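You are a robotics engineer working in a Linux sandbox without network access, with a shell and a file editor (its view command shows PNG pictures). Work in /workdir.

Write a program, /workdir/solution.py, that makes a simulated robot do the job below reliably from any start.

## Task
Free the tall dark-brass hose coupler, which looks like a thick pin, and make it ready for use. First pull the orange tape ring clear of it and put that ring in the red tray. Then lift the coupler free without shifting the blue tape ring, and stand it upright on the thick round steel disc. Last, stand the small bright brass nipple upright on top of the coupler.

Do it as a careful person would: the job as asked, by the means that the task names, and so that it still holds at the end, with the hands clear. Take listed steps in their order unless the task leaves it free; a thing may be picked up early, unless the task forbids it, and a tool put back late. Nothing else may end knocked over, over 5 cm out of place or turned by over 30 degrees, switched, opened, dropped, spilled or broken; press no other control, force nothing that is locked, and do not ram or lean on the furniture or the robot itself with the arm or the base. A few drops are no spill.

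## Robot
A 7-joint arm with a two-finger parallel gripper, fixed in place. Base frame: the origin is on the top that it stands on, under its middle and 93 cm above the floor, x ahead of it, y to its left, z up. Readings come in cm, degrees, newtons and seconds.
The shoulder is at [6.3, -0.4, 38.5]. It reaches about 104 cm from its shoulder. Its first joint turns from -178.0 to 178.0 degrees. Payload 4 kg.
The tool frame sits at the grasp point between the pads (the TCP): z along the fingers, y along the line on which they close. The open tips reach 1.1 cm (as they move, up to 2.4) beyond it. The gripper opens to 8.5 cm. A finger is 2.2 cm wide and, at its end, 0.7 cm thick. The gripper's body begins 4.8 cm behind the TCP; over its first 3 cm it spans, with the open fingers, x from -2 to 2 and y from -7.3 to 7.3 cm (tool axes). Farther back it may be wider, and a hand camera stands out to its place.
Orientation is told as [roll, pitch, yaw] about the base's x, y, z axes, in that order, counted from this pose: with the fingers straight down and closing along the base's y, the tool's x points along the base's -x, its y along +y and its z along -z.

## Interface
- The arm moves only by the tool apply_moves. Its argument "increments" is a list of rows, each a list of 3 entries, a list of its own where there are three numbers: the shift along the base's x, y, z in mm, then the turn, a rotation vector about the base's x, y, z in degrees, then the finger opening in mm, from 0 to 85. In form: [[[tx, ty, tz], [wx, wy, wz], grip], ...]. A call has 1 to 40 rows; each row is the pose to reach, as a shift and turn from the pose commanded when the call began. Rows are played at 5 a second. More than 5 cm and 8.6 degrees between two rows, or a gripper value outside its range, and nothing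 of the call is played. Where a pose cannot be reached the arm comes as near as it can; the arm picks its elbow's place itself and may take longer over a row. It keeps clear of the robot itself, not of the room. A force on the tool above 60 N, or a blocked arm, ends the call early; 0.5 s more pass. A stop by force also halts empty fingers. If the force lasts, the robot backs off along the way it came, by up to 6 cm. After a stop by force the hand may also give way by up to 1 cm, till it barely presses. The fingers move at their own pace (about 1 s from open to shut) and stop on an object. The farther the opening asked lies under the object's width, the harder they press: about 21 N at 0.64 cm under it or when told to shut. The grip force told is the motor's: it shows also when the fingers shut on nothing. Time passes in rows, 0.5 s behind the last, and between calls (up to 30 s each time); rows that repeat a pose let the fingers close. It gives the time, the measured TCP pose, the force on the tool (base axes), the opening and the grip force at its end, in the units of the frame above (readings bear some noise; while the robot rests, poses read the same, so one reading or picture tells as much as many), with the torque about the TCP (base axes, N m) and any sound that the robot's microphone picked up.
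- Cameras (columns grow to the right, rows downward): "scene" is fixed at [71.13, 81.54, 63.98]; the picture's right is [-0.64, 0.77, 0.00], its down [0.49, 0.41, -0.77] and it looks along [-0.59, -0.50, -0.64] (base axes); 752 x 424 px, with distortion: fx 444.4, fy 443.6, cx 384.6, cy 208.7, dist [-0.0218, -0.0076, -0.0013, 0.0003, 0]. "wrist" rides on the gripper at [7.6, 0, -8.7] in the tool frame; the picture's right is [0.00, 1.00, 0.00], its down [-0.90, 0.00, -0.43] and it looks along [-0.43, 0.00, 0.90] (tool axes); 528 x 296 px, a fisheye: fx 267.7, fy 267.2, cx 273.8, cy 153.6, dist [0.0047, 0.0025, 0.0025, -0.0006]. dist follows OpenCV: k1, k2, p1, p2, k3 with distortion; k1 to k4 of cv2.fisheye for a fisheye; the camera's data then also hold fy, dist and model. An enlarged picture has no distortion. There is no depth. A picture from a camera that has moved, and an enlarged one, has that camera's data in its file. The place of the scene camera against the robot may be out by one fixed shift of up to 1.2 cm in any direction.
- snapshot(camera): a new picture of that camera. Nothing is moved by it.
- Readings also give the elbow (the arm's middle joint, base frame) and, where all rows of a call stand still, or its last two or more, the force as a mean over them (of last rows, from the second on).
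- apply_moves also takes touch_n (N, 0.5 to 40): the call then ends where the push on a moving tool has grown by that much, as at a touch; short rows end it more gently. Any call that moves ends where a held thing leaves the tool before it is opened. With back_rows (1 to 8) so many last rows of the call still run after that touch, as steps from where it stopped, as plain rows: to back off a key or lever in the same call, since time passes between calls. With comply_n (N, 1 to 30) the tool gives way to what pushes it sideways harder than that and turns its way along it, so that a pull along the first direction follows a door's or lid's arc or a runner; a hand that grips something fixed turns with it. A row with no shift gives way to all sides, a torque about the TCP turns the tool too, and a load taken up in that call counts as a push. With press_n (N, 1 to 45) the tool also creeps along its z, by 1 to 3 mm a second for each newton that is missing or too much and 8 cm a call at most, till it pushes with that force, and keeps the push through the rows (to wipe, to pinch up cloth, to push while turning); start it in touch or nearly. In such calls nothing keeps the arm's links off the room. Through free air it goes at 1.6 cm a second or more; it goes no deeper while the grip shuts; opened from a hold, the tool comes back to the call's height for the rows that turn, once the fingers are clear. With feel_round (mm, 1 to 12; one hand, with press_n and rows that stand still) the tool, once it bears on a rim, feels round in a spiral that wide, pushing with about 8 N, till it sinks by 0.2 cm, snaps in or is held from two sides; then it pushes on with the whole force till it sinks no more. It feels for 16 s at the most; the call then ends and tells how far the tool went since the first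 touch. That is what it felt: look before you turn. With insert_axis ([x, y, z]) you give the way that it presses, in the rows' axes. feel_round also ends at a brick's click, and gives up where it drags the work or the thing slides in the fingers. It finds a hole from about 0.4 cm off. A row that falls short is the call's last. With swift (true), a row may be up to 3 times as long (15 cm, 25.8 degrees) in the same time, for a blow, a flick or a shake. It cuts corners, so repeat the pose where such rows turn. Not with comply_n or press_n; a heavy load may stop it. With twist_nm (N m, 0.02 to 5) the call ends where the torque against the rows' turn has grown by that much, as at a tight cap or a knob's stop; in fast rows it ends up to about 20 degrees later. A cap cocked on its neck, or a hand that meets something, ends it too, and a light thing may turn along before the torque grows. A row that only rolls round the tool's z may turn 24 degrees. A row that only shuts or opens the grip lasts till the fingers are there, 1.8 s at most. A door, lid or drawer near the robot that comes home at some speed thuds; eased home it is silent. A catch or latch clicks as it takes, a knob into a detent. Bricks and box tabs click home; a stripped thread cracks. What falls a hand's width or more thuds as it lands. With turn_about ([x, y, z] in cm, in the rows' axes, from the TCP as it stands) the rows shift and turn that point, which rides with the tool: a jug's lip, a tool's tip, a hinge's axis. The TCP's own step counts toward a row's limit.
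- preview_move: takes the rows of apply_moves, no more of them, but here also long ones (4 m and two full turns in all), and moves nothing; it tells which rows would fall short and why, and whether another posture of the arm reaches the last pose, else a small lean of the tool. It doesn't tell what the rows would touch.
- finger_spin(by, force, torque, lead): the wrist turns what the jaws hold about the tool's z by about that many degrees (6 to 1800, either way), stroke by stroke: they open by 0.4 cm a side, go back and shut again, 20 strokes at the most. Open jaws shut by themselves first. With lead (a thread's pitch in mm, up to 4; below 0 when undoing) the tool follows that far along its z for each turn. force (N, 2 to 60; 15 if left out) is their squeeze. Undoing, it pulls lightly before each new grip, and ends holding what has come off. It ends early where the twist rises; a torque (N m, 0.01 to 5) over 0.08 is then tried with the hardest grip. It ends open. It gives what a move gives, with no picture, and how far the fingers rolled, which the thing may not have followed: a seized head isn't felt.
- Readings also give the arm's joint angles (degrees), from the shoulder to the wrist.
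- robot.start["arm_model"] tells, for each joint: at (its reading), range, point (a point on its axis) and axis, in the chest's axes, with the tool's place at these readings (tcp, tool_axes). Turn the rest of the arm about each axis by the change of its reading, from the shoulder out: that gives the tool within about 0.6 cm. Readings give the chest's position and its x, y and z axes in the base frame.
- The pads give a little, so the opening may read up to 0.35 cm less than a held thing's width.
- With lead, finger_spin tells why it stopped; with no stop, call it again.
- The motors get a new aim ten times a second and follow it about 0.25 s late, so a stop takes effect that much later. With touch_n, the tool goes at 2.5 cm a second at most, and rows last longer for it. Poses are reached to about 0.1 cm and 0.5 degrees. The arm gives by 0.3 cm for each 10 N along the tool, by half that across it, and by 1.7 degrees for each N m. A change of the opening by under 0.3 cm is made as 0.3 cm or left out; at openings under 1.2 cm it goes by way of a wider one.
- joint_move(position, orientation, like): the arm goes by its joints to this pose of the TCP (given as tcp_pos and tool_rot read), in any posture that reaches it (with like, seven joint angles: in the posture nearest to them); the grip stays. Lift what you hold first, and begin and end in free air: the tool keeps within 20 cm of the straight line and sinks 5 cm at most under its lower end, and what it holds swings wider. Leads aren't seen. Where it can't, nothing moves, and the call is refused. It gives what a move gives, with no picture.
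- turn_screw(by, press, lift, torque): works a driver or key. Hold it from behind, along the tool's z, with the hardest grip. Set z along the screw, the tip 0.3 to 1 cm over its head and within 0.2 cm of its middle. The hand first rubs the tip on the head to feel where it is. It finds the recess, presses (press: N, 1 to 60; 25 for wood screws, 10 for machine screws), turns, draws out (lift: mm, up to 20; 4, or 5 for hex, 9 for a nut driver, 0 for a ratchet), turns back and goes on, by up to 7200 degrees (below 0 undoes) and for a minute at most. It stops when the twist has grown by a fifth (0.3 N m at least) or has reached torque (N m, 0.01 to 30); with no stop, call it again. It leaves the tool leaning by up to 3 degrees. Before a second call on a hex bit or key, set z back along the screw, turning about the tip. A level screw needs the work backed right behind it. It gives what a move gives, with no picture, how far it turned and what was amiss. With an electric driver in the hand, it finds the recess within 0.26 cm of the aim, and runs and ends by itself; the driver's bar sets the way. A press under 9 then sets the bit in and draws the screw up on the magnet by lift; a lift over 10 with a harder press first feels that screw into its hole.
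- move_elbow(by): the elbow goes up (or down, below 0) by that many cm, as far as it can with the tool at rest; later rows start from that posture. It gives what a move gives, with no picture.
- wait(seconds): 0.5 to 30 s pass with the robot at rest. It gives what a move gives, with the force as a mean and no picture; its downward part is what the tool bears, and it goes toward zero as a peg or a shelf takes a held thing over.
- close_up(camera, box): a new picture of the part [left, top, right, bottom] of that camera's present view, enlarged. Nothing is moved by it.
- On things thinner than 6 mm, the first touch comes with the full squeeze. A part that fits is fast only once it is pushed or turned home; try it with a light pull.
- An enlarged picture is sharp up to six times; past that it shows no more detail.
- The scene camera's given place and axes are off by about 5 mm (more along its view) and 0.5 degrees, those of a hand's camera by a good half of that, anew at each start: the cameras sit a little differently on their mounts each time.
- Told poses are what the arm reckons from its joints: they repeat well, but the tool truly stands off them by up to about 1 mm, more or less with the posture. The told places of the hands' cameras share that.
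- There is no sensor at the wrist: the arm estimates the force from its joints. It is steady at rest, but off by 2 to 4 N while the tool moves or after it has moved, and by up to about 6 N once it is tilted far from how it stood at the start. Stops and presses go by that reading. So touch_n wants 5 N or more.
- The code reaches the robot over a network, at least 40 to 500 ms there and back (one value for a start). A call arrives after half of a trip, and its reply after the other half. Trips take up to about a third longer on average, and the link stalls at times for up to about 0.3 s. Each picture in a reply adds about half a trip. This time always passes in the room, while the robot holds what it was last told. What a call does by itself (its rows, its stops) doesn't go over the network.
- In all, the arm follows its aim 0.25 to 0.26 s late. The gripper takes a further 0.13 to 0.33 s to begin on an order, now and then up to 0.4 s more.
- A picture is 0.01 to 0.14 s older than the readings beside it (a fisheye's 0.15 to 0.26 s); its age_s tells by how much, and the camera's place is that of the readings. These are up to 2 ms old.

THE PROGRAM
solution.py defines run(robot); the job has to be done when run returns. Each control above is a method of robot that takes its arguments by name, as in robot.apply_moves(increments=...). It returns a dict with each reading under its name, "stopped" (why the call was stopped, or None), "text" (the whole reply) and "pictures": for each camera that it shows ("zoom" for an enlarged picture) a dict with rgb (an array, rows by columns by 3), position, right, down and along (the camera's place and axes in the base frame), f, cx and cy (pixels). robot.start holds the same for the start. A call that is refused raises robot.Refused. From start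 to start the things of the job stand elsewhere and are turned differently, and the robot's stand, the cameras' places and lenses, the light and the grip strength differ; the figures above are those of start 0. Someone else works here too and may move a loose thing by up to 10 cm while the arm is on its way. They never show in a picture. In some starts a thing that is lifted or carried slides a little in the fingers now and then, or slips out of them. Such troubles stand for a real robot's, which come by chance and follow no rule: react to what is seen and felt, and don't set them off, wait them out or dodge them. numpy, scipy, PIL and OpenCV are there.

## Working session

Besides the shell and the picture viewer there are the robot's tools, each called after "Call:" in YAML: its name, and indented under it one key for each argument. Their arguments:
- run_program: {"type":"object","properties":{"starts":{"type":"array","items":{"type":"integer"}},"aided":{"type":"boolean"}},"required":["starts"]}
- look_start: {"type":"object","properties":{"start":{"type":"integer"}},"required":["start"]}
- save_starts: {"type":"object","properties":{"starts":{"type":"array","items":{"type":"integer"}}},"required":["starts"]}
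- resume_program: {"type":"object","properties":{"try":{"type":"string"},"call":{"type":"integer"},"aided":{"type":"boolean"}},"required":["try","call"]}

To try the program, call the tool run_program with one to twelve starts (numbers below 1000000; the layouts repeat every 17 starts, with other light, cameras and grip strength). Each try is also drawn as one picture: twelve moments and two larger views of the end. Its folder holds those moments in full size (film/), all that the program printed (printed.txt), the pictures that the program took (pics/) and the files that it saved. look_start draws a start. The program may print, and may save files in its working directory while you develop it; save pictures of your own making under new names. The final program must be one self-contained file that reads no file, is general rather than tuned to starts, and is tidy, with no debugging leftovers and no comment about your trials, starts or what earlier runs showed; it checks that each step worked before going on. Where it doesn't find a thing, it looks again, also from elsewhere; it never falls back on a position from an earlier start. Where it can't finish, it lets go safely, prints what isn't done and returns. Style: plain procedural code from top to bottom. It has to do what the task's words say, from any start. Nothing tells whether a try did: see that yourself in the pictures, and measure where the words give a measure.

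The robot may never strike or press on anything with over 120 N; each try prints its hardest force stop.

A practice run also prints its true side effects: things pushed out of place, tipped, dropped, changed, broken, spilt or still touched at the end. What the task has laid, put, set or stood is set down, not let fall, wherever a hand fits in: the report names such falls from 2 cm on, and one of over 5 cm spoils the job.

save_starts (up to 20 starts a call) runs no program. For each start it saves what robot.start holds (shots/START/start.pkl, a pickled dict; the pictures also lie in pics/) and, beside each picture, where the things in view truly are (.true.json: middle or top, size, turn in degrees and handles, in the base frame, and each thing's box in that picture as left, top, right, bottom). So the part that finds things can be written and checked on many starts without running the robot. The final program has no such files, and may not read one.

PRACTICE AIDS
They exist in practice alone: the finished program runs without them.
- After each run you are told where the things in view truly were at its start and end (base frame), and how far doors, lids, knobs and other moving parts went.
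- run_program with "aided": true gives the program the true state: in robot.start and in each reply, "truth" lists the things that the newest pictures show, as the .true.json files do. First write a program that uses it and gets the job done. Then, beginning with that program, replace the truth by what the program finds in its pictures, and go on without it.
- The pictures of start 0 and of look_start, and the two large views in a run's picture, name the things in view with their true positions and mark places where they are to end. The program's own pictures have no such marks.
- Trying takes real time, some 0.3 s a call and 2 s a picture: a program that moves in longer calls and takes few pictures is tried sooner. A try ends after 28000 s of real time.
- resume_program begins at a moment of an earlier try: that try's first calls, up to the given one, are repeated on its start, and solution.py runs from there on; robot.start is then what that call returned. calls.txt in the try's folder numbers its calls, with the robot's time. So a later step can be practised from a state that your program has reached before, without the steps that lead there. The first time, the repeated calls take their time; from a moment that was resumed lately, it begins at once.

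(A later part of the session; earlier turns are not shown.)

Call:
run_program:
  starts: [0,1,2,3,4,6,7,8]
  aided: true

```text
start 0: the program ran to its end; ended at 58 s after 39 calls; force stops 0; side effects: none; picture: runs/005_start0/film.png
truly, at the start (base frame, cm): nineteen millimetre orange insulating tape middle [16.3, 51.6, 4.2], turned -45.0 degrees; red sorting tray middle [-0.7, 51.6, 2.1], turned -45.0 degrees; hose coupler middle [16.3, 51.6, 3.8], turned -45.0 degrees; steel flange middle [27.9, 64.7, 1.7], turned -45.0 degrees; hose nipple middle [35.0, 69.1, 1.5], turned -99.0 degrees; thirty millimetre blue insulating tape middle [16.3, 51.6, 1.8], turned -45.0 degrees
truly, at the end (base frame, cm): nineteen millimetre orange insulating tape middle [-0.6, 51.6, 1.7], turned -78.0 degrees; red sorting tray middle [-0.7, 51.6, 2.1], turned -45.0 degrees; hose coupler middle [27.8, 64.5, 6.6], turned -53.0 degrees; steel flange middle [27.9, 64.7, 1.7], turned -45.0 degrees; hose nipple middle [27.7, 64.6, 11.6], turned -109.0 degrees; thirty millimetre blue insulating tape middle [16.3, 51.6, 1.8], turned -45.0 degrees; strap buckle middle [18.5, 64.1, 1.0], turned -35.0 degrees; repair mat middle [12.7, 60.1, 0.2], turned -43.0 degrees; tape dispenser middle [28.9, 83.8, 3.6], turned 19.0 degrees; torch middle [15.9, 90.8, 2.3], turned 24.0 degrees; black cable middle [-0.3, 76.2, 0.5]; first bench drawer middle [7.4, 52.7, -14.0], slid to 0.0 (shut 0.0, open 39.7); clamp jaw middle [49.6, 93.8, 0.8], turned -40.0 degrees
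truly, parts that move: first bench drawer slides from 0 (shut) to 397 (open) mm: 0 at the start, 0 to 0 on the way, 0 at the end; second bench drawer slides from 0 (shut) to 397 (open) mm: 0 at the start, 0 to 0 on the way, 0 at the end; third bench drawer slides from 0 (shut) to 397 (open) mm: 0 at the start, 0 to 0 on the way, 0 at the end; spot lamp switch turns from 0 (shut) to 50 (open) degrees: 50 at the start, 50 to 50 on the way, 50 at the end

start 1: the program ran to its end; ended at 81 s after 63 calls; force stops 0; side effects: none; picture: runs/005_start1/film.png
truly, at the start (base frame, cm): nineteen millimetre orange insulating tape middle [23.3, 58.7, 4.2], turned -45.0 degrees; red sorting tray middle [6.3, 58.7, 2.1], turned -45.0 degrees; hose coupler middle [23.3, 58.7, 3.8], turned -45.0 degrees; steel flange middle [35.0, 71.8, 1.7], turned -45.0 degrees; hose nipple middle [43.0, 77.2, 1.5], turned -63.0 degrees; thirty millimetre blue insulating tape middle [23.3, 58.7, 1.8], turned -45.0 degrees; battery pack middle [-4.6, 36.4, 4.6], turned 45.0 degrees; paper tape middle [-43.3, 44.7, 48.1], turned 45.0 degrees; battery charger middle [-25.5, 46.7, 3.0], turned 45.0 degrees; battery holder middle [-4.6, 36.4, 1.0], turned 45.0 degrees; battery charger plug middle [-41.5, 51.3, 13.0], turned 45.0 degrees; moisture meter switch middle [-15.3, 24.3, 3.2], turned to -0.0 degrees (shut 0.0, open 50.0); moisture meter middle [-18.1, 26.6, 1.2], turned 135.0 degrees; battery charger cord middle [-36.8, 51.5, 2.6]; scale tare button middle [-34.1, 28.4, 3.9], slid to -0.0 (shut 0.0, open 0.3)
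truly, at the end (base frame, cm): nineteen millimetre orange insulating tape middle [6.3, 58.8, 1.7], turned -73.0 degrees; red sorting tray middle [6.3, 58.7, 2.1], turned -45.0 degrees; hose coupler middle [34.8, 71.9, 6.6], turned -46.0 degrees; steel flange middle [35.0, 71.8, 1.7], turned -45.0 degrees; hose nipple middle [34.8, 71.9, 11.6], turned -66.0 degrees; thirty millimetre blue insulating tape middle [23.3, 58.7, 1.8], turned -45.0 degrees; strap buckle middle [25.6, 71.2, 1.0], turned -35.0 degrees; repair mat middle [19.8, 67.2, 0.2], turned -43.0 degrees; tape dispenser middle [35.9, 90.9, 3.6], turned 19.0 degrees; torch middle [23.0, 97.9, 2.3], turned 24.0 degrees; black cable middle [6.7, 83.3, 0.5]; first bench drawer middle [14.4, 59.8, -14.0], slid to 0.0 (shut 0.0, open 39.7); clamp jaw middle [56.6, 100.8, 0.8], turned -40.0 degrees
truly, parts that move: moisture meter switch turns from 0 (shut) to 50 (open) degrees: -0 at the start, -0 to -0 on the way, -0 at the end; scale tare button slides from 0 (shut) to 3 (open) mm: -0 at the start, -0 to -0 on the way, -0 at the end; first bench drawer slides from 0 (shut) to 397 (open) mm: 0 at the start, 0 to 0 on the way, 0 at the end
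LOST coupler [23.3, 58.6, 3.8] t0 y-42.0
LOST nipple [42.6, 77.2, 1.5] t0 y-66.0

start 2: the program ran to its end; ended at 61 s after 39 calls; force stops 0; side effects: none; picture: runs/005_start2/film.png
truly, at the start (base frame, cm): nineteen millimetre orange insulating tape middle [23.3, 58.7, 4.2], turned -45.0 degrees; red sorting tray middle [6.3, 58.7, 2.1], turned -45.0 degrees; hose coupler middle [23.3, 58.7, 3.8], turned -45.0 degrees; steel flange middle [35.0, 71.8, 1.7], turned -45.0 degrees; hose nipple middle [46.3, 78.6, 1.5], turned -51.0 degrees; thirty millimetre blue insulating tape middle [23.3, 58.7, 1.8], turned -45.0 degrees; spot lamp switch middle [-27.2, 61.1, 37.8], turned to 50.0 degrees (shut 0.0, open 50.0); battery pack middle [-4.6, 36.4, 4.6], turned 45.0 degrees; battery holder middle [-4.6, 36.4, 1.0], turned 45.0 degrees; battery charger middle [-25.5, 46.7, 3.0], turned 45.0 degrees; moisture meter switch middle [-15.3, 24.3, 3.2], turned to -0.0 degrees (shut 0.0, open 50.0); moisture meter middle [-18.1, 26.6, 1.2], turned 135.0 degrees; battery charger plug middle [-41.5, 51.3, 13.0], turned 45.0 degrees
truly, at the end (base frame, cm): nineteen millimetre orange insulating tape middle [6.3, 58.6, 1.7], turned -73.0 degrees; red sorting tray middle [6.3, 58.7, 2.1], turned -45.0 degrees; hose coupler middle [35.0, 71.8, 6.6], turned -49.0 degrees; steel flange middle [35.0, 71.8, 1.7], turned -45.0 degrees; hose nipple middle [34.9, 71.9, 11.6], turned -52.0 degrees; thirty millimetre blue insulating tape middle [23.3, 58.7, 1.8], turned -45.0 degrees; strap buckle middle [25.6, 71.2, 1.0], turned -35.0 degrees; repair mat middle [19.8, 67.2, 0.2], turned -43.0 degrees; tape dispenser middle [35.9, 90.9, 3.6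], turned 19.0 degrees; torch middle [23.0, 97.9, 2.3], turned 24.0 degrees; black cable middle [6.7, 83.3, 0.5]; first bench drawer middle [14.4, 59.8, -14.0], slid to 0.0 (shut 0.0, open 39.7); clamp jaw middle [56.6, 100.8, 0.8], turned -40.0 degrees
truly, parts that move: spot lamp switch turns from 0 (shut) to 50 (open) degrees: 50 at the start, 50 to 50 on the way, 50 at the end; moisture meter switch turns from 0 (shut) to 50 (open) degrees: -0 at the start, -0 to -0 on the way, -0 at the end; first bench drawer slides from 0 (shut) to 397 (open) mm: 0 at the start, 0 to 0 on the way, 0 at the end; second bench drawer slides from 0 (shut) to 397 (open) mm: 0 at the start, 0 to 0 on the way, 0 at the end; third bench drawer slides from 0 (shut) to 397 (open) mm: 0 at the start, 0 to 0 on the way, 0 at the end

start 3: the program ran to its end; ended at 62 s after 39 calls; force stops 0; side effects: none; picture: runs/005_start3/film.png
truly, at the start (base frame, cm): nineteen millimetre orange insulating tape middle [19.8, 55.2, 4.2], turned -45.0 degrees; red sorting tray middle [2.8, 55.2, 2.1], turned -45.0 degrees; hose coupler middle [19.8, 55.2, 3.8], turned -45.0 degrees; steel flange middle [31.4, 68.2, 1.7], turned -45.0 degrees; hose nipple middle [46.7, 77.0, 1.5], turned 118.0 degrees; thirty millimetre blue insulating tape middle [19.8, 55.2, 1.8], turned -45.0 degrees
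truly, at the end (base frame, cm): nineteen millimetre orange insulating tape middle [3.0, 55.4, 1.7], turned -68.0 degrees; red sorting tray middle [2.8, 55.2, 2.1], turned -45.0 degrees; hose coupler middle [31.4, 68.2, 6.6], turned -52.0 degrees; steel flange middle [31.4, 68.3, 1.7], turned -45.0 degrees; hose nipple middle [31.4, 68.2, 11.6], turned 118.0 degrees; thirty millimetre blue insulating tape middle [19.8, 55.2, 1.8], turned -45.0 degrees; strap buckle middle [22.1, 67.6, 1.0], turned -35.0 degrees; repair mat middle [16.2, 63.6, 0.2], turned -43.0 degrees; tape dispenser middle [32.4, 87.4, 3.6], turned 19.0 degrees; torch middle [19.4, 94.3, 2.3], turned 24.0 degrees; black cable middle [3.2, 79.8, 0.5]; first bench drawer middle [10.9, 56.3, -14.0], slid to 0.0 (shut 0.0, open 39.7); clamp jaw middle [53.1, 97.3, 0.8], turned -40.0 degrees
truly, parts that move: first bench drawer slides from 0 (shut) to 397 (open) mm: 0 at the start, 0 to 0 on the way, 0 at the end; second bench drawer slides from 0 (shut) to 397 (open) mm: 0 at the start, 0 to 0 on the way, 0 at the end; third bench drawer slides from 0 (shut) to 397 (open) mm: 0 at the start, 0 to 0 on the way, 0 at the end

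start 4: the program ran to its end; ended at 70 s after 49 calls; force stops 0; side effects: none; picture: runs/005_start4/film.png
truly, at the start (base frame, cm): nineteen millimetre orange insulating tape middle [19.8, 55.2, 4.2], turned -45.0 degrees; red sorting tray middle [2.8, 55.2, 2.1], turned -45.0 degrees; hose coupler middle [19.8, 55.2, 3.8], turned -45.0 degrees; steel flange middle [31.4, 68.2, 1.7], turned -45.0 degrees; hose nipple middle [36.7, 62.5, 1.5], turned 94.0 degrees; thirty millimetre blue insulating tape middle [19.8, 55.2, 1.8], turned -45.0 degrees; repair mat middle [16.2, 63.6, 0.2], turned -43.0 degrees; battery pack middle [-8.1, 32.9, 4.6], turned 45.0 degrees; strap buckle middle [22.0, 67.6, 1.0], turned -35.0 degrees; battery holder middle [-8.1, 32.9, 1.0], turned 45.0 degrees
truly, at the end (base frame, cm): nineteen millimetre orange insulating tape middle [2.9, 55.3, 1.7], turned -69.0 degrees; red sorting tray middle [2.8, 55.2, 2.1], turned -45.0 degrees; hose coupler middle [31.4, 68.3, 6.6], turned -50.0 degrees; steel flange middle [31.4, 68.2, 1.7], turned -45.0 degrees; hose nipple middle [31.3, 68.3, 11.6], turned 93.0 degrees; thirty millimetre blue insulating tape middle [19.8, 55.2, 1.8], turned -45.0 degrees; strap buckle middle [22.0, 67.6, 1.0], turned -35.0 degrees; repair mat middle [16.2, 63.6, 0.2], turned -43.0 degrees; tape dispenser middle [32.4, 87.4, 3.6], turned 19.0 degrees; torch middle [19.4, 94.3, 2.3], turned 24.0 degrees; black screwdriver middle [22.2, 66.0, -14.0], turned 133.0 degrees; orange screwdriver middle [18.5, 61.6, -14.0], turned 139.0 degrees; black cable middle [3.2, 79.8, 0.5]; first bench drawer middle [10.9, 56.3, -14.0], slid to 0.0 (shut 0.0, open 39.7); clamp jaw middle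 [53.1, 97.3, 0.8], turned -40.0 degrees
truly, parts that move: first bench drawer slides from 0 (shut) to 397 (open) mm: 0 at the start, 0 to 0 on the way, 0 at the end; second bench drawer slides from 0 (shut) to 397 (open) mm: 0 at the start, 0 to 0 on the way, 0 at the end
LOST coupler [19.8, 55.2, 3.8] t0 y-44.0

start 6: the program ran to its end; ended at 69 s after 39 calls; force stops 0; side effects: none; picture: runs/005_start6/film.png
truly, at the start (base frame, cm): nineteen millimetre orange insulating tape middle [19.8, 55.2, 4.2], turned -45.0 degrees; red sorting tray middle [2.8, 55.2, 2.1], turned -45.0 degrees; hose coupler middle [19.8, 55.2, 3.8], turned -45.0 degrees; steel flange middle [31.4, 68.2, 1.7], turned -45.0 degrees; hose nipple middle [40.7, 73.0, 1.5], turned -44.0 degrees; thirty millimetre blue insulating tape middle [19.8, 55.2, 1.8], turned -45.0 degrees; battery pack middle [-8.1, 32.9, 4.6], turned 45.0 degrees; battery holder middle [-8.1, 32.9, 1.0], turned 45.0 degrees; repair mat middle [16.2, 63.6, 0.2], turned -43.0 degrees; strap buckle middle [22.0, 67.6, 1.0], turned -35.0 degrees
truly, at the end (base frame, cm): nineteen millimetre orange insulating tape middle [2.8, 55.1, 1.7], turned -76.0 degrees; red sorting tray middle [2.8, 55.2, 2.1], turned -45.0 degrees; hose coupler middle [31.4, 68.1, 6.6], turned -52.0 degrees; steel flange middle [31.4, 68.3, 1.7], turned -45.0 degrees; hose nipple middle [31.4, 68.2, 11.6], turned -44.0 degrees; thirty millimetre blue insulating tape middle [19.8, 55.2, 1.8], turned -45.0 degrees; strap buckle middle [22.0, 67.6, 1.0], turned -35.0 degrees; repair mat middle [16.2, 63.6, 0.2], turned -43.0 degrees; tape dispenser middle [32.4, 87.4, 3.6], turned 19.0 degrees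; torch middle [19.4, 94.3, 2.3], turned 24.0 degrees; black screwdriver middle [22.2, 66.0, -14.0], turned 133.0 degrees; orange screwdriver middle [18.5, 61.6, -14.0], turned 139.0 degrees; black cable middle [3.2, 79.8, 0.5]; first bench drawer middle [10.9, 56.3, -14.0], slid to 0.0 (shut 0.0, open 39.7); clamp jaw middle [53.1, 97.3, 0.8], turned -40.0 degrees
truly, parts that move: first bench drawer slides from 0 (shut) to 397 (open) mm: 0 at the start, 0 to 0 on the way, 0 at the end; second bench drawer slides from 0 (shut) to 397 (open) mm: 0 at the start, 0 to 0 on the way, 0 at the end

start 7: the program ran to its end; ended at 110 s after 64 calls; force stops 0; side effects: none; picture: runs/005_start7/film.png
truly, at the start (base frame, cm): nineteen millimetre orange insulating tape middle [19.8, 55.2, 4.2], turned -45.0 degrees; red sorting tray middle [2.8, 55.2, 2.1], turned -45.0 degrees; hose coupler middle [19.8, 55.2, 3.8], turned -45.0 degrees; steel flange middle [31.4, 68.2, 1.7], turned -45.0 degrees; hose nipple middle [44.7, 74.8, 1.5], turned -90.0 degrees; thirty millimetre blue insulating tape middle [19.8, 55.2, 1.8], turned -45.0 degrees; battery pack middle [-8.1, 32.9, 4.6], turned 45.0 degrees; battery holder middle [-8.1, 32.9, 1.0], turned 45.0 degrees; spot lamp switch middle [-30.7, 57.5, 37.8], turned to 50.0 degrees (shut 0.0, open 50.0); repair mat middle [16.2, 63.6, 0.2], turned -43.0 degrees; battery charger middle [-29.0, 43.1, 3.0], turned 45.0 degrees; moisture meter switch middle [-18.8, 20.8, 3.2], turned to -0.0 degrees (shut 0.0, open 50.0); strap buckle middle [22.0, 67.6, 1.0], turned -35.0 degrees; moisture meter middle [-21.7, 23.1, 1.2], turned 135.0 degrees
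truly, at the end (base frame, cm): nineteen millimetre orange insulating tape middle [2.1, 57.9, 1.7], turned -67.0 degrees; red sorting tray middle [5.3, 55.9, 2.1], turned -45.0 degrees; hose coupler middle [31.5, 68.2, 6.6], turned -51.0 degrees; steel flange middle [31.5, 68.3, 1.7], turned -45.0 degrees; hose nipple middle [31.5, 68.2, 11.6], turned -90.0 degrees; thirty millimetre blue insulating tape middle [19.8, 55.2, 1.8], turned -45.0 degrees; strap buckle middle [22.1, 67.7, 1.0], turned -35.0 degrees; repair mat middle [16.3, 63.7, 0.2], turned -43.0 degrees; tape dispenser middle [32.4, 87.4, 3.6], turned 19.0 degrees; torch middle [19.4, 94.3, 2.3], turned 24.0 degrees; black cable middle [3.2, 79.8, 0.5]; first bench drawer middle [10.9, 56.3, -14.0], slid to 0.0 (shut 0.0, open 39.7); clamp jaw middle [53.1, 97.3, 0.8], turned -40.0 degrees
truly, parts that move: spot lamp switch turns from 0 (shut) to 50 (open) degrees: 50 at the start, 50 to 50 on the way, 50 at the end; moisture meter switch turns from 0 (shut) to 50 (open) degrees: -0 at the start, -0 to -0 on the way, -0 at the end; first bench drawer slides from 0 (shut) to 397 (open) mm: 0 at the start, 0 to 0 on the way, 0 at the end; second bench drawer slides from 0 (shut) to 397 (open) mm: 0 at the start, 0 to 0 on the way, 0 at the end; third bench drawer slides from 0 (shut) to 397 (open) mm: 0 at the start, 0 to 0 on the way, 0 at the end
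LOST orange [1.0, 57.5, 1.7] t0 y-70.0
LOST orange [-0.4, 57.3, 1.7] t0 y-67.0
LOST orange [2.1, 57.9, 1.7] t0 y-67.0

start 8: the program ran to its end; ended at 108 s after 74 calls; force stops 0; side effects: none; picture: runs/005_start8/film.png
truly, at the start (base frame, cm): nineteen millimetre orange insulating tape middle [19.8, 55.2, 4.2], turned -45.0 degrees; red sorting tray middle [2.8, 55.2, 2.1], turned -45.0 degrees; hose coupler middle [19.8, 55.2, 3.8], turned -45.0 degrees; steel flange middle [31.4, 68.2, 1.7], turned -45.0 degrees; hose nipple middle [43.9, 74.1, 1.5], turned 102.0 degrees; thirty millimetre blue insulating tape middle [19.8, 55.2, 1.8], turned -45.0 degrees; repair mat middle [16.2, 63.6, 0.2], turned -43.0 degrees; strap buckle middle [22.0, 67.6, 1.0], turned -35.0 degrees; battery pack middle [-8.1, 32.9, 4.6], turned 45.0 degrees; battery holder middle [-8.1, 32.9, 1.0], turned 45.0 degrees; first bench drawer middle [10.9, 56.3, -14.0], slid to 0.0 (shut 0.0, open 39.7); black cable middle [3.2, 79.8, 0.5]
truly, at the end (base frame, cm): nineteen millimetre orange insulating tape middle [2.7, 55.1, 1.7], turned -76.0 degrees; red sorting tray middle [2.8, 55.2, 2.1], turned -45.0 degrees; hose coupler middle [31.4, 68.2, 6.6], turned -49.0 degrees; steel flange middle [31.4, 68.2, 1.7], turned -45.0 degrees; hose nipple middle [42.1, 81.6, 1.5], turned 108.0 degrees; thirty millimetre blue insulating tape middle [19.8, 55.2, 1.8], turned -45.0 degrees; tape dispenser middle [32.4, 87.4, 3.6], turned 19.0 degrees; clamp jaw middle [53.1, 97.3, 0.8], turned -40.0 degrees; strap buckle middle [22.0, 67.6, 1.0], turned -35.0 degrees; torch middle [19.4, 94.3, 2.3], turned 24.0 degrees; repair mat middle [16.2, 63.6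, 0.2], turned -43.0 degrees; cable tie packet middle [45.9, 109.6, 0.7], turned 27.0 degrees; fan heater middle [71.0, 103.3, 13.9], turned 45.0 degrees; black cable middle [3.2, 79.8, 0.5]; suction lifter middle [29.3, 116.3, 3.1], turned 35.0 degrees; power adapter middle [42.4, 121.6, 1.8], turned 25.0 degrees
truly, parts that move: first bench drawer slides from 0 (shut) to 397 (open) mm: 0 at the start, 0 to 0 on the way, 0 at the end; second bench drawer slides from 0 (shut) to 397 (open) mm: 0 at the start, 0 to 0 on the way, 0 at the end; third bench drawer slides from 0 (shut) to 397 (open) mm: 0 at the start, 0 to 0 on the way, 0 at the end
LOST coupler [19.8, 55.2, 3.8] t0 y-44.0
LOST nipple [42.1, 81.6, 1.5] t0 y108.0
LOST nipple [42.1, 81.6, 1.5] t0 y108.0
LOST nipple [42.1, 81.6, 1.5] t0 y108.0
```

```bash
cd /workdir; ls runs/005_start1; short(){ sed -E 's/ e \[[^]]*\] \[[^]]*\]//; s/; the commanded pose[^[]*(got|one)//; s/the force on the tool changed by as much as was asked/TOUCH/; s/ +/ /g' $1; }; for s in 1 4 7 8; do echo == $s; short runs/005_start$s/log.txt | grep -B2 -A0 -E "left the|MOVED" | cut -c1-190; done; echo; echo slides; for s in 0 1 2 3 4 6 7 8; do echo == $s; short runs/005_start$s/log.txt | grep -E "TOUCH" | cut -c1-190; done
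```

```text
calls.txt
film
film.png
log.txt
pics
printed.txt
solution.py
== 1
26.8 go [23.22 58.44 8.12] F [-0.5, -0.5, 0.9] w 5.03 0.1 coupler [23.3, 58.7, 3.8] t0 y-45.0
28.5 go [23.22 58.44 8.12] F [0.4, 0.3, 0.4] w 2.4 32.7 coupler [23.3, 58.7, 3.8] t0 y-45.0
29.8 go [23.22 58.44 13.12] F [1.0, -1.3, 0.0] w 0.0 22.0 stopped in row 5: the held thing left the tool coupler [23.3, 58.6, 3.8] t0 y-42.0
--
55.9 go [42.99 76.4 3.49] F [-1.4, -0.6, 0.1] w 3.6 0.0 nipple [43.0, 77.2, 1.5] t0 y-63.0
57.6 go [42.99 76.4 3.49] F [-1.7, -0.6, 0.5] w 1.36 32.6 nipple [43.0, 77.2, 1.5] t0 y-63.0
59.0 go [42.99 76.4 7.49] F [-0.1, 1.5, -0.8] w 0.0 26.9 stopped in row 5: the held thing left the tool nipple [42.6, 77.2, 1.5] t0 y-66.0
--
64.9 go [42.59 76.4 7.49] F [-0.1, -0.6, 1.2] w 3.55 0.0 nipple [42.6, 77.2, 1.5] t0 y-66.0
66.0 go [42.59 76.4 7.49] F [-0.1, -0.6, 1.2] w 3.55 0.0 nipple [42.6, 77.2, 1.5] t0 y-66.0
 MOVED hose coupler [35.1 71.9 6.6] [34.8 71.9 6.6] -46.0 0
== 4
27.3 go [19.73 54.94 8.12] F [-0.3, -0.6, -1.1] w 5.04 0.0 coupler [19.8, 55.2, 3.8] t0 y-45.0
29.1 go [19.73 54.94 8.12] F [-0.2, -0.7, -0.7] w 2.41 45.0 coupler [19.8, 55.2, 3.8] t0 y-45.0
30.4 go [19.73 54.94 13.12] F [-0.4, -1.8, -2.0] w 0.0 16.8 stopped in row 5: the held thing left the tool coupler [19.8, 55.2, 3.8] t0 y-44.0
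== 7
17.1 go [ 2.8 55.2 11.5] F [1.0, 0.5, -1.2] w 6.19 22.6 orange [2.8, 55.1, 10.1] t0 y-76.0
18.4 go [ 2.8 55.2 11.5] F [0.8, 0.6, -0.9] w 6.19 22.6 orange [2.8, 55.2, 10.2] t0 y-76.0
21.3 go [ 2.8 55.2 4. ] F [0.3, -1.6, 5.8] w 0.0 13.4 stopped in row 6: the held thing left the tool orange [1.0, 57.5, 1.6] t0 y-70.0
--
49.5 go [-0.4 57.3 14. ] F [0.6, 0.0, -0.8] w 8.48 0.1 orange [-0.4, 57.3, 1.7] t0 y-67.0
54.6 go [-0.4 57.3 3.05] F [0.9, -0.8, 0.8] w 8.48 0.2 stopped in row 8: TOUCH orange [-0.4, 57.3, 1.6] t0 y-67.0
 MOVED red sorting tray [ 2.8 55.2 2.1] [ 5.2 55.9 2. ] -45.0 0
57.2 go [-0.54 57.35 4.85] F [-9.4, -3.7, 20.3] w 0.0 13.5 orange [2.0, 57.9, 1.6] t0 y-67.0
58.5 go [-0.4 57.3 11.5] F [-0.4, -0.5, 0.2] w 0.0 16.6 stopped in row 3: the held thing left the tool orange [2.1, 57.9, 1.7] t0 y-67.0
== 8
28.8 go [19.73 54.94 8.12] F [-0.1, 0.2, -1.0] w 5.01 0.2 coupler [19.8, 55.2, 3.8] t0 y-45.0
31.0 go [19.73 54.94 8.12] F [0.1, 0.3, -0.7] w 2.41 23.0 coupler [19.7, 55.2, 3.8] t1 y-45.0
32.6 go [19.73 54.94 13.12] F [0.9, -0.4, -1.4] w 0.0 18.5 stopped in row 5: the held thing left the tool coupler [19.8, 55.2, 3.8] t0 y-44.0

slides
== 0
20.3 go [-0.7 51.6 2. ] F [1.6, -0.4, 1.8] w 6.27 20.4 stopped in row 6: TOUCH orange [-0.7, 51.7, 1.7] t0 y-78.0
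37.0 go [27.81 64.44 9.92] F [2.2, 0.8, 3.7] w 2.4 20.5 stopped in row 9: TOUCH coupler [28.0, 64.8, 6.6] t0 y-52.0
55.5 go [27.81 64.22 12.8 ] F [2.3, 0.1, 2.8] w 1.41 20.6 stopped in row 11: TOUCH nipple [27.7, 64.6, 11.6] t0 y-109.0
== 1
20.0 go [ 6.3 58.7 2. ] F [-1.4, -0.3, 1.4] w 6.12 32.1 stopped in row 6: TOUCH orange [6.3, 58.8, 1.7] t0 y-73.0
46.4 go [34.9 71.55 9.92] F [0.0, -0.6, 0.5] w 2.36 32.8 stopped in row 10: TOUCH coupler [35.1, 72.0, 6.6] t0 y-48.0
78.0 go [34.79 71.1 12.79] F [-1.4, -1.0, 2.3] w 1.36 32.5 stopped in row 11: TOUCH nipple [34.8, 71.9, 11.6] t0 y-66.0
== 2
20.4 go [ 6.3 58.7 2. ] F [1.7, 0.4, 2.2] w 6.12 20.7 stopped in row 5: TOUCH orange [6.3, 58.6, 1.7] t0 y-73.0
37.7 go [34.9 71.55 9.92] F [1.9, 2.3, 0.6] w 2.4 20.9 stopped in row 9: TOUCH coupler [35.0, 71.8, 6.6] t0 y-50.0
58.3 go [34.96 70.72 12.71] F [1.5, 1.0, 0.6] w 1.4 21.0 stopped in row 11: TOUCH nipple [35.0, 71.9, 11.6] t0 y-52.0
== 3
20.5 go [ 2.8 55.2 2. ] F [-0.5, -1.1, 0.1] w 5.92 26.9 stopped in row 6: TOUCH orange [3.0, 55.4, 1.7] t0 y-68.0
38.0 go [31.3 67.94 9.92] F [-1.0, 1.2, 1.6] w 2.4 27.6 stopped in row 9: TOUCH coupler [31.4, 68.2, 6.6] t0 y-51.0
58.9 go [31.35 67.26 12.76] F [2.2, 4.6, 1.9] w 1.4 27.4 stopped in row 12: TOUCH nipple [31.4, 68.2, 11.6] t0 y118.0
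== 4
20.5 go [ 2.8 55.2 2. ] F [1.8, -1.4, 1.6] w 5.96 40.9 stopped in row 6: TOUCH orange [2.9, 55.3, 1.7] t0 y-69.0
47.4 go [31.3 67.94 9.92] F [-0.5, -1.3, 0.1] w 2.41 44.9 stopped in row 9: TOUCH coupler [31.4, 68.4, 6.6] t0 y-50.0
66.4 go [31.39 68.02 12.8 ] F [0.7, -0.5, 0.3] w 1.37 44.9 stopped in row 10: TOUCH nipple [31.3, 68.3, 11.6] t0 y94.0
== 6
22.1 go [ 2.8 55.2 2. ] F [-1.9, -1.5, 1.1] w 6.19 42.3 stopped in row 6: TOUCH orange [2.8, 55.3, 1.7] t0 y-76.0
41.7 go [31.3 67.94 9.92] F [-2.4, -0.7, 0.3] w 2.42 44.0 stopped in row 9: TOUCH coupler [31.4, 68.1, 6.6] t0 y-51.0
65.1 go [31.4 67.65 12.83] F [-1.3, 0.4, 1.8] w 1.4 43.7 stopped in row 11: TOUCH nipple [31.4, 68.2, 11.6] t1 y-45.0
== 7
36.3 go [ 1. 57.5 3.05] F [0.9, -0.7, 3.4] w 8.53 0.7 stopped in row 8: TOUCH orange [1.0, 57.5, 1.7] t0 y-70.0
54.6 go [-0.4 57.3 3.05] F [0.9, -0.8, 0.8] w 8.48 0.2 stopped in row 8: TOUCH orange [-0.4, 57.3, 1.6] t0 y-67.0
80.8 go [31.4 68.04 9.92] F [-1.2, -0.1, 0.2] w 2.39 22.8 stopped in row 9: TOUCH coupler [31.5, 68.4, 6.6] t0 y-51.0
105.5 go [31.47 67.52 12.82] F [-0.6, -0.5, -0.8] w 1.36 23.1 stopped in row 12: TOUCH nipple [31.6, 68.3, 11.6] t1 y-90.0
== 8
21.4 go [ 2.8 55.2 2. ] F [1.9, -1.2, -1.9] w 6.2 22.7 stopped in row 6: TOUCH orange [2.7, 55.1, 1.7] t0 y-76.0
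51.9 go [31.3 67.94 9.92] F [0.6, -2.2, 0.3] w 2.41 22.9 stopped in row 9: TOUCH coupler [31.4, 68.2, 6.6] t1 y-49.0
```

```bash
cd /workdir; short(){ sed -E 's/; the commanded pose[^[]*(got|one)//; s/the force on the tool changed by as much as was asked/TOUCH/; s/ +/ /g' $1; }; short runs/005_start8/log.txt | sed -n '28,42p' | cut -c1-250; echo; short runs/005_start7/log.txt | sed -n '4,16p' | cut -c1-220; echo;  short runs/005_start1/log.txt | sed -n '14,20p' | cut -c1-220; grep -h -o "{.*}" runs/005_*/log.txt | sort | uniq -c
```

```text
57.8 go [43.88 73.48 17.53] e [-0.04 -0.08 0. ] [ 0. 0.1 -0.2] F [1.5, -0.9, -0.6] w 3.6 0.0 nipple [43.9, 74.1, 1.5] t0 y102.0
60.4 go [43.88 73.48 7.53] e [-0.04 -0.09 0. ] [-0. 0. -0.2] F [1.3, 0.1, -0.9] w 3.6 0.0 nipple [41.9, 81.4, 1.5] t0 y105.0
63.6 go [41.88 80.78 7.53] e [ 0.32 -1.88 0.06] [ 0.3 -0.3 -0.3] F [2.0, -1.5, -1.8] w 3.6 0.1 {'out of reach, approached as far as the arm can': 'row 3 (row 3: joint 4 at its end (1 is at the shoulder); short by 1.8 cm and 0.0 degrees)'} nipple [41.
66.4 go [41.88 80.78 3.53] e [ 0.21 -1.99 0.06] [ 0.5 -0.5 -0.3] F [0.8, -2.3, -0.2] w 3.6 0.1 nipple [41.9, 81.4, 1.5] t0 y105.0
68.5 go [41.88 80.78 3.53] e [ 0.21 -1.99 0.08] [ 0.5 -0.5 -0.3] F [0.9, -2.2, -0.2] w 0.0 18.1 nipple [42.1, 81.6, 1.5] t0 y108.0
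70.3 go [41.88 80.78 7.53] e [ 0.33 -1.91 0.02] [ 0.3 -0.2 -0.3] F [1.3, -0.6, -2.6] w 0.0 18.3 nipple [42.1, 81.6, 1.5] t0 y108.0
72.2 go [41.88 80.78 7.53] e [ 0.33 -1.9 0.02] [ 0.3 -0.2 -0.3] F [1.5, -0.4, -2.7] w 0.0 18.3 nipple [42.1, 81.6, 1.5] t0 y108.0
73.9 go [41.88 80.78 12.53] e [ 0.26 -1.87 0.02] [ 0.6 -0.4 -0.3] F [0.4, -2.2, -0.7] w 8.44 0.5 nipple [42.1, 81.6, 1.5] t0 y108.0
lean 46 91.13530755000826
77.4 go [42.12 80.36 17.34] e [ 0.33 -1.86 0.12] [ 0.5 0.1 -0.6] F [1.0, -1.1, -0.5] w 3.6 0.1 nipple [42.1, 81.6, 1.5] t0 y108.0
79.2 go [42.12 80.36 7.34] e [ 0.37 -1.92 0.05] [ 0.5 0.1 -0.6] F [1.0, -0.7, -0.2] w 3.6 0.2 nipple [42.1, 81.6, 1.5] t0 y108.0
81.1 go [42.12 80.36 7.34] e [ 0.34 -1.91 0.04] [ 0.5 0.1 -0.6] F [0.9, -0.8, -0.1] w 3.6 0.1 nipple [42.1, 81.6, 1.5] t0 y108.0
83.6 go [42.12 80.36 3.34] e [ 0.34 -1.9 0.09] [ 0.5 0.1 -0.5] F [2.1, -1.3, 0.0] w 3.6 0.1 nipple [42.1, 81.6, 1.5] t0 y108.0
85.6 go [42.12 80.36 3.34] e [ 0.33 -1.9 0.06] [ 0.5 0.1 -0.5] F [2.2, -1.5, 0.1] w 0.0 19.0 nipple [42.1, 81.6, 1.5] t0 y108.0
87.3 go [42.12 80.36 7.34] e [ 0.36 -1.89 0.05] [ 0.4 0.1 -0.6] F [1.9, -1.5, -0.6] w 0.0 19.0 nipple [42.1, 81.6, 1.5] t0 y108.0

11.9 go [19.8 55.2 5.55] e [-0.01 -0.01 0.01] [-0.2 0. 0. ] F [0.6, 0.8, -0.3] w 6.19 22.6 orange [19.8, 55.2, 4.3] t0 y-45.0
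14.2 go [19.8 55.2 11.5] e [ 0.04 -0.04 0.02] [-0.2 0. 0. ] F [-1.2, -0.9, -2.1] w 6.19 22.3 orange [19.8, 55.1, 10.2] t0 y-45.0
17.1 go [ 2.8 55.2 11.5] e [ 0.01 -0.08 -0.05] [-0.1 -0.1 0.1] F [1.0, 0.5, -1.2] w 6.19 22.6 orange [2.8, 55.1, 10.1] t0 y-76.0
18.4 go [ 2.8 55.2 11.5] e [-0.01 0.01 0.01] [-0.1 -0.1 0.1] F [0.8, 0.6, -0.9] w 6.19 22.6 orange [2.8, 55.2, 10.2] t0 y-76.0
21.3 go [ 2.8 55.2 4. ] e [0.02 0.45 1. ] [ 0.4 -0.2 0. ] F [0.3, -1.6, 5.8] w 0.0 13.4 stopped in row 6: the held thing left the tool orange [1.0, 57.5, 1.6] t0 y-70.0
23.4 go [ 2.82 55.65 5. ] e [0. 0.02 0. ] [-0. 0.1 0. ] F [0.0, -1.4, 5.8] w 0.0 13.2 orange [1.0, 57.5, 1.6] t0 y-70.0
25.3 go [ 2.82 55.65 10. ] e [ 0.03 -0.06 -0.26] [-0.1 0.1 -0.1] F [0.4, 0.5, 0.0] w 8.53 0.0 orange [1.0, 57.5, 1.7] t0 y-70.0
30.1 go [ 1. 57.5 14. ] e [-0.03 -0.04 -0.2 ] [-0.1 0.1 -0.2] F [0.1, -1.1, 0.5] w 8.53 0.1 orange [1.0, 57.5, 1.7] t0 y-70.0
31.4 go [ 1. 57.5 14. ] e [-0.03 -0.05 -0.25] [-0.2 -0. -0.3] F [-0.1, -1.1, 0.2] w 8.53 0.0 orange [1.0, 57.5, 1.7] t0 y-70.0
36.3 go [ 1. 57.5 3.05] e [-0.03 -0.05 1.8 ] [-0.1 0.2 -0.3] F [0.9, -0.7, 3.4] w 8.53 0.7 stopped in row 8: TOUCH orange [1.0, 57.5, 1.7] t0 y-70.0
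38.9 go [ 0.97 57.45 4.85] e [ 0.01 -0.01 -0.06] [ 0. -0.2 0.4] F [-0.1, -1.3, 1.4] w 0.0 18.4 orange [-0.4, 57.3, 1.7] t0 y-67.0
41.4 go [ 1. 57.5 11.5] e [ 0.02 0. -0.06] [ 0. -0.2 0.4] F [0.4, -0.8, -0.3] w 0.0 18.9 orange [-0.4, 57.3, 1.7] t0 y-67.0
43.5 go [ 1. 57.5 11.5] e [ 0.03 0. -0.07] [ 0. -0.2 0.4] F [0.5, -0.5, -0.2] w 0.0 18.9 orange [-0.4, 57.3, 1.7] t0 y-67.0

28.5 go [23.22 58.44 8.12] e [-0.03 -0.06 0. ] [-0.1 0.1 -0.4] F [0.4, 0.3, 0.4] w 2.4 32.7 coupler [23.3, 58.7, 3.8] t0 y-45.0
29.8 go [23.22 58.44 13.12] e [-0. -0.09 -2.08] [-0.3 0.2 -0.4] F [1.0, -1.3, 0.0] w 0.0 22.0 stopped in row 5: the held thing left the tool coupler [23.3, 58.6, 3.8] t0 y-42.0
31.6 go [23.22 58.35 11.04] e [ 0. -0.02 0. ] [0. 0. 0.] F [1.0, -0.7, 0.5] w 0.0 24.2 coupler [23.3, 58.6, 3.8] t0 y-42.0
32.7 go [23.22 58.35 16.04] e [ 0.01 -0.03 -0.01] [ 0.3 -0.1 0. ] F [-0.4, -0.4, 0.2] w 4.67 0.1 coupler [23.3, 58.6, 3.8] t0 y-42.0
34.5 go [23.22 58.34 13.12] e [-0.03 0.01 0.02] [ 0. 0.1 -0.3] F [0.2, -0.9, 0.1] w 5.03 0.2 coupler [23.3, 58.6, 3.8] t0 y-42.0
36.3 go [23.22 58.34 8.12] e [-0.01 0. -0.01] [ 0. 0.1 -0.3] F [0.3, 0.1, -0.2] w 5.03 0.1 coupler [23.3, 58.6, 3.8] t0 y-42.0
38.0 go [23.22 58.34 8.12] e [-0.03 -0.04 0. ] [ 0. -0. 0.1] F [0.2, 0.5, -0.8] w 2.36 32.5 coupler [23.3, 58.6, 3.8] t0 y-42.0
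      1 {'out of reach, approached as far as the arm can': 'row 3 (row 3: joint 4 at its end (1 is at the shoulder); short by 1.8 cm and 0.0 degrees)'}
```

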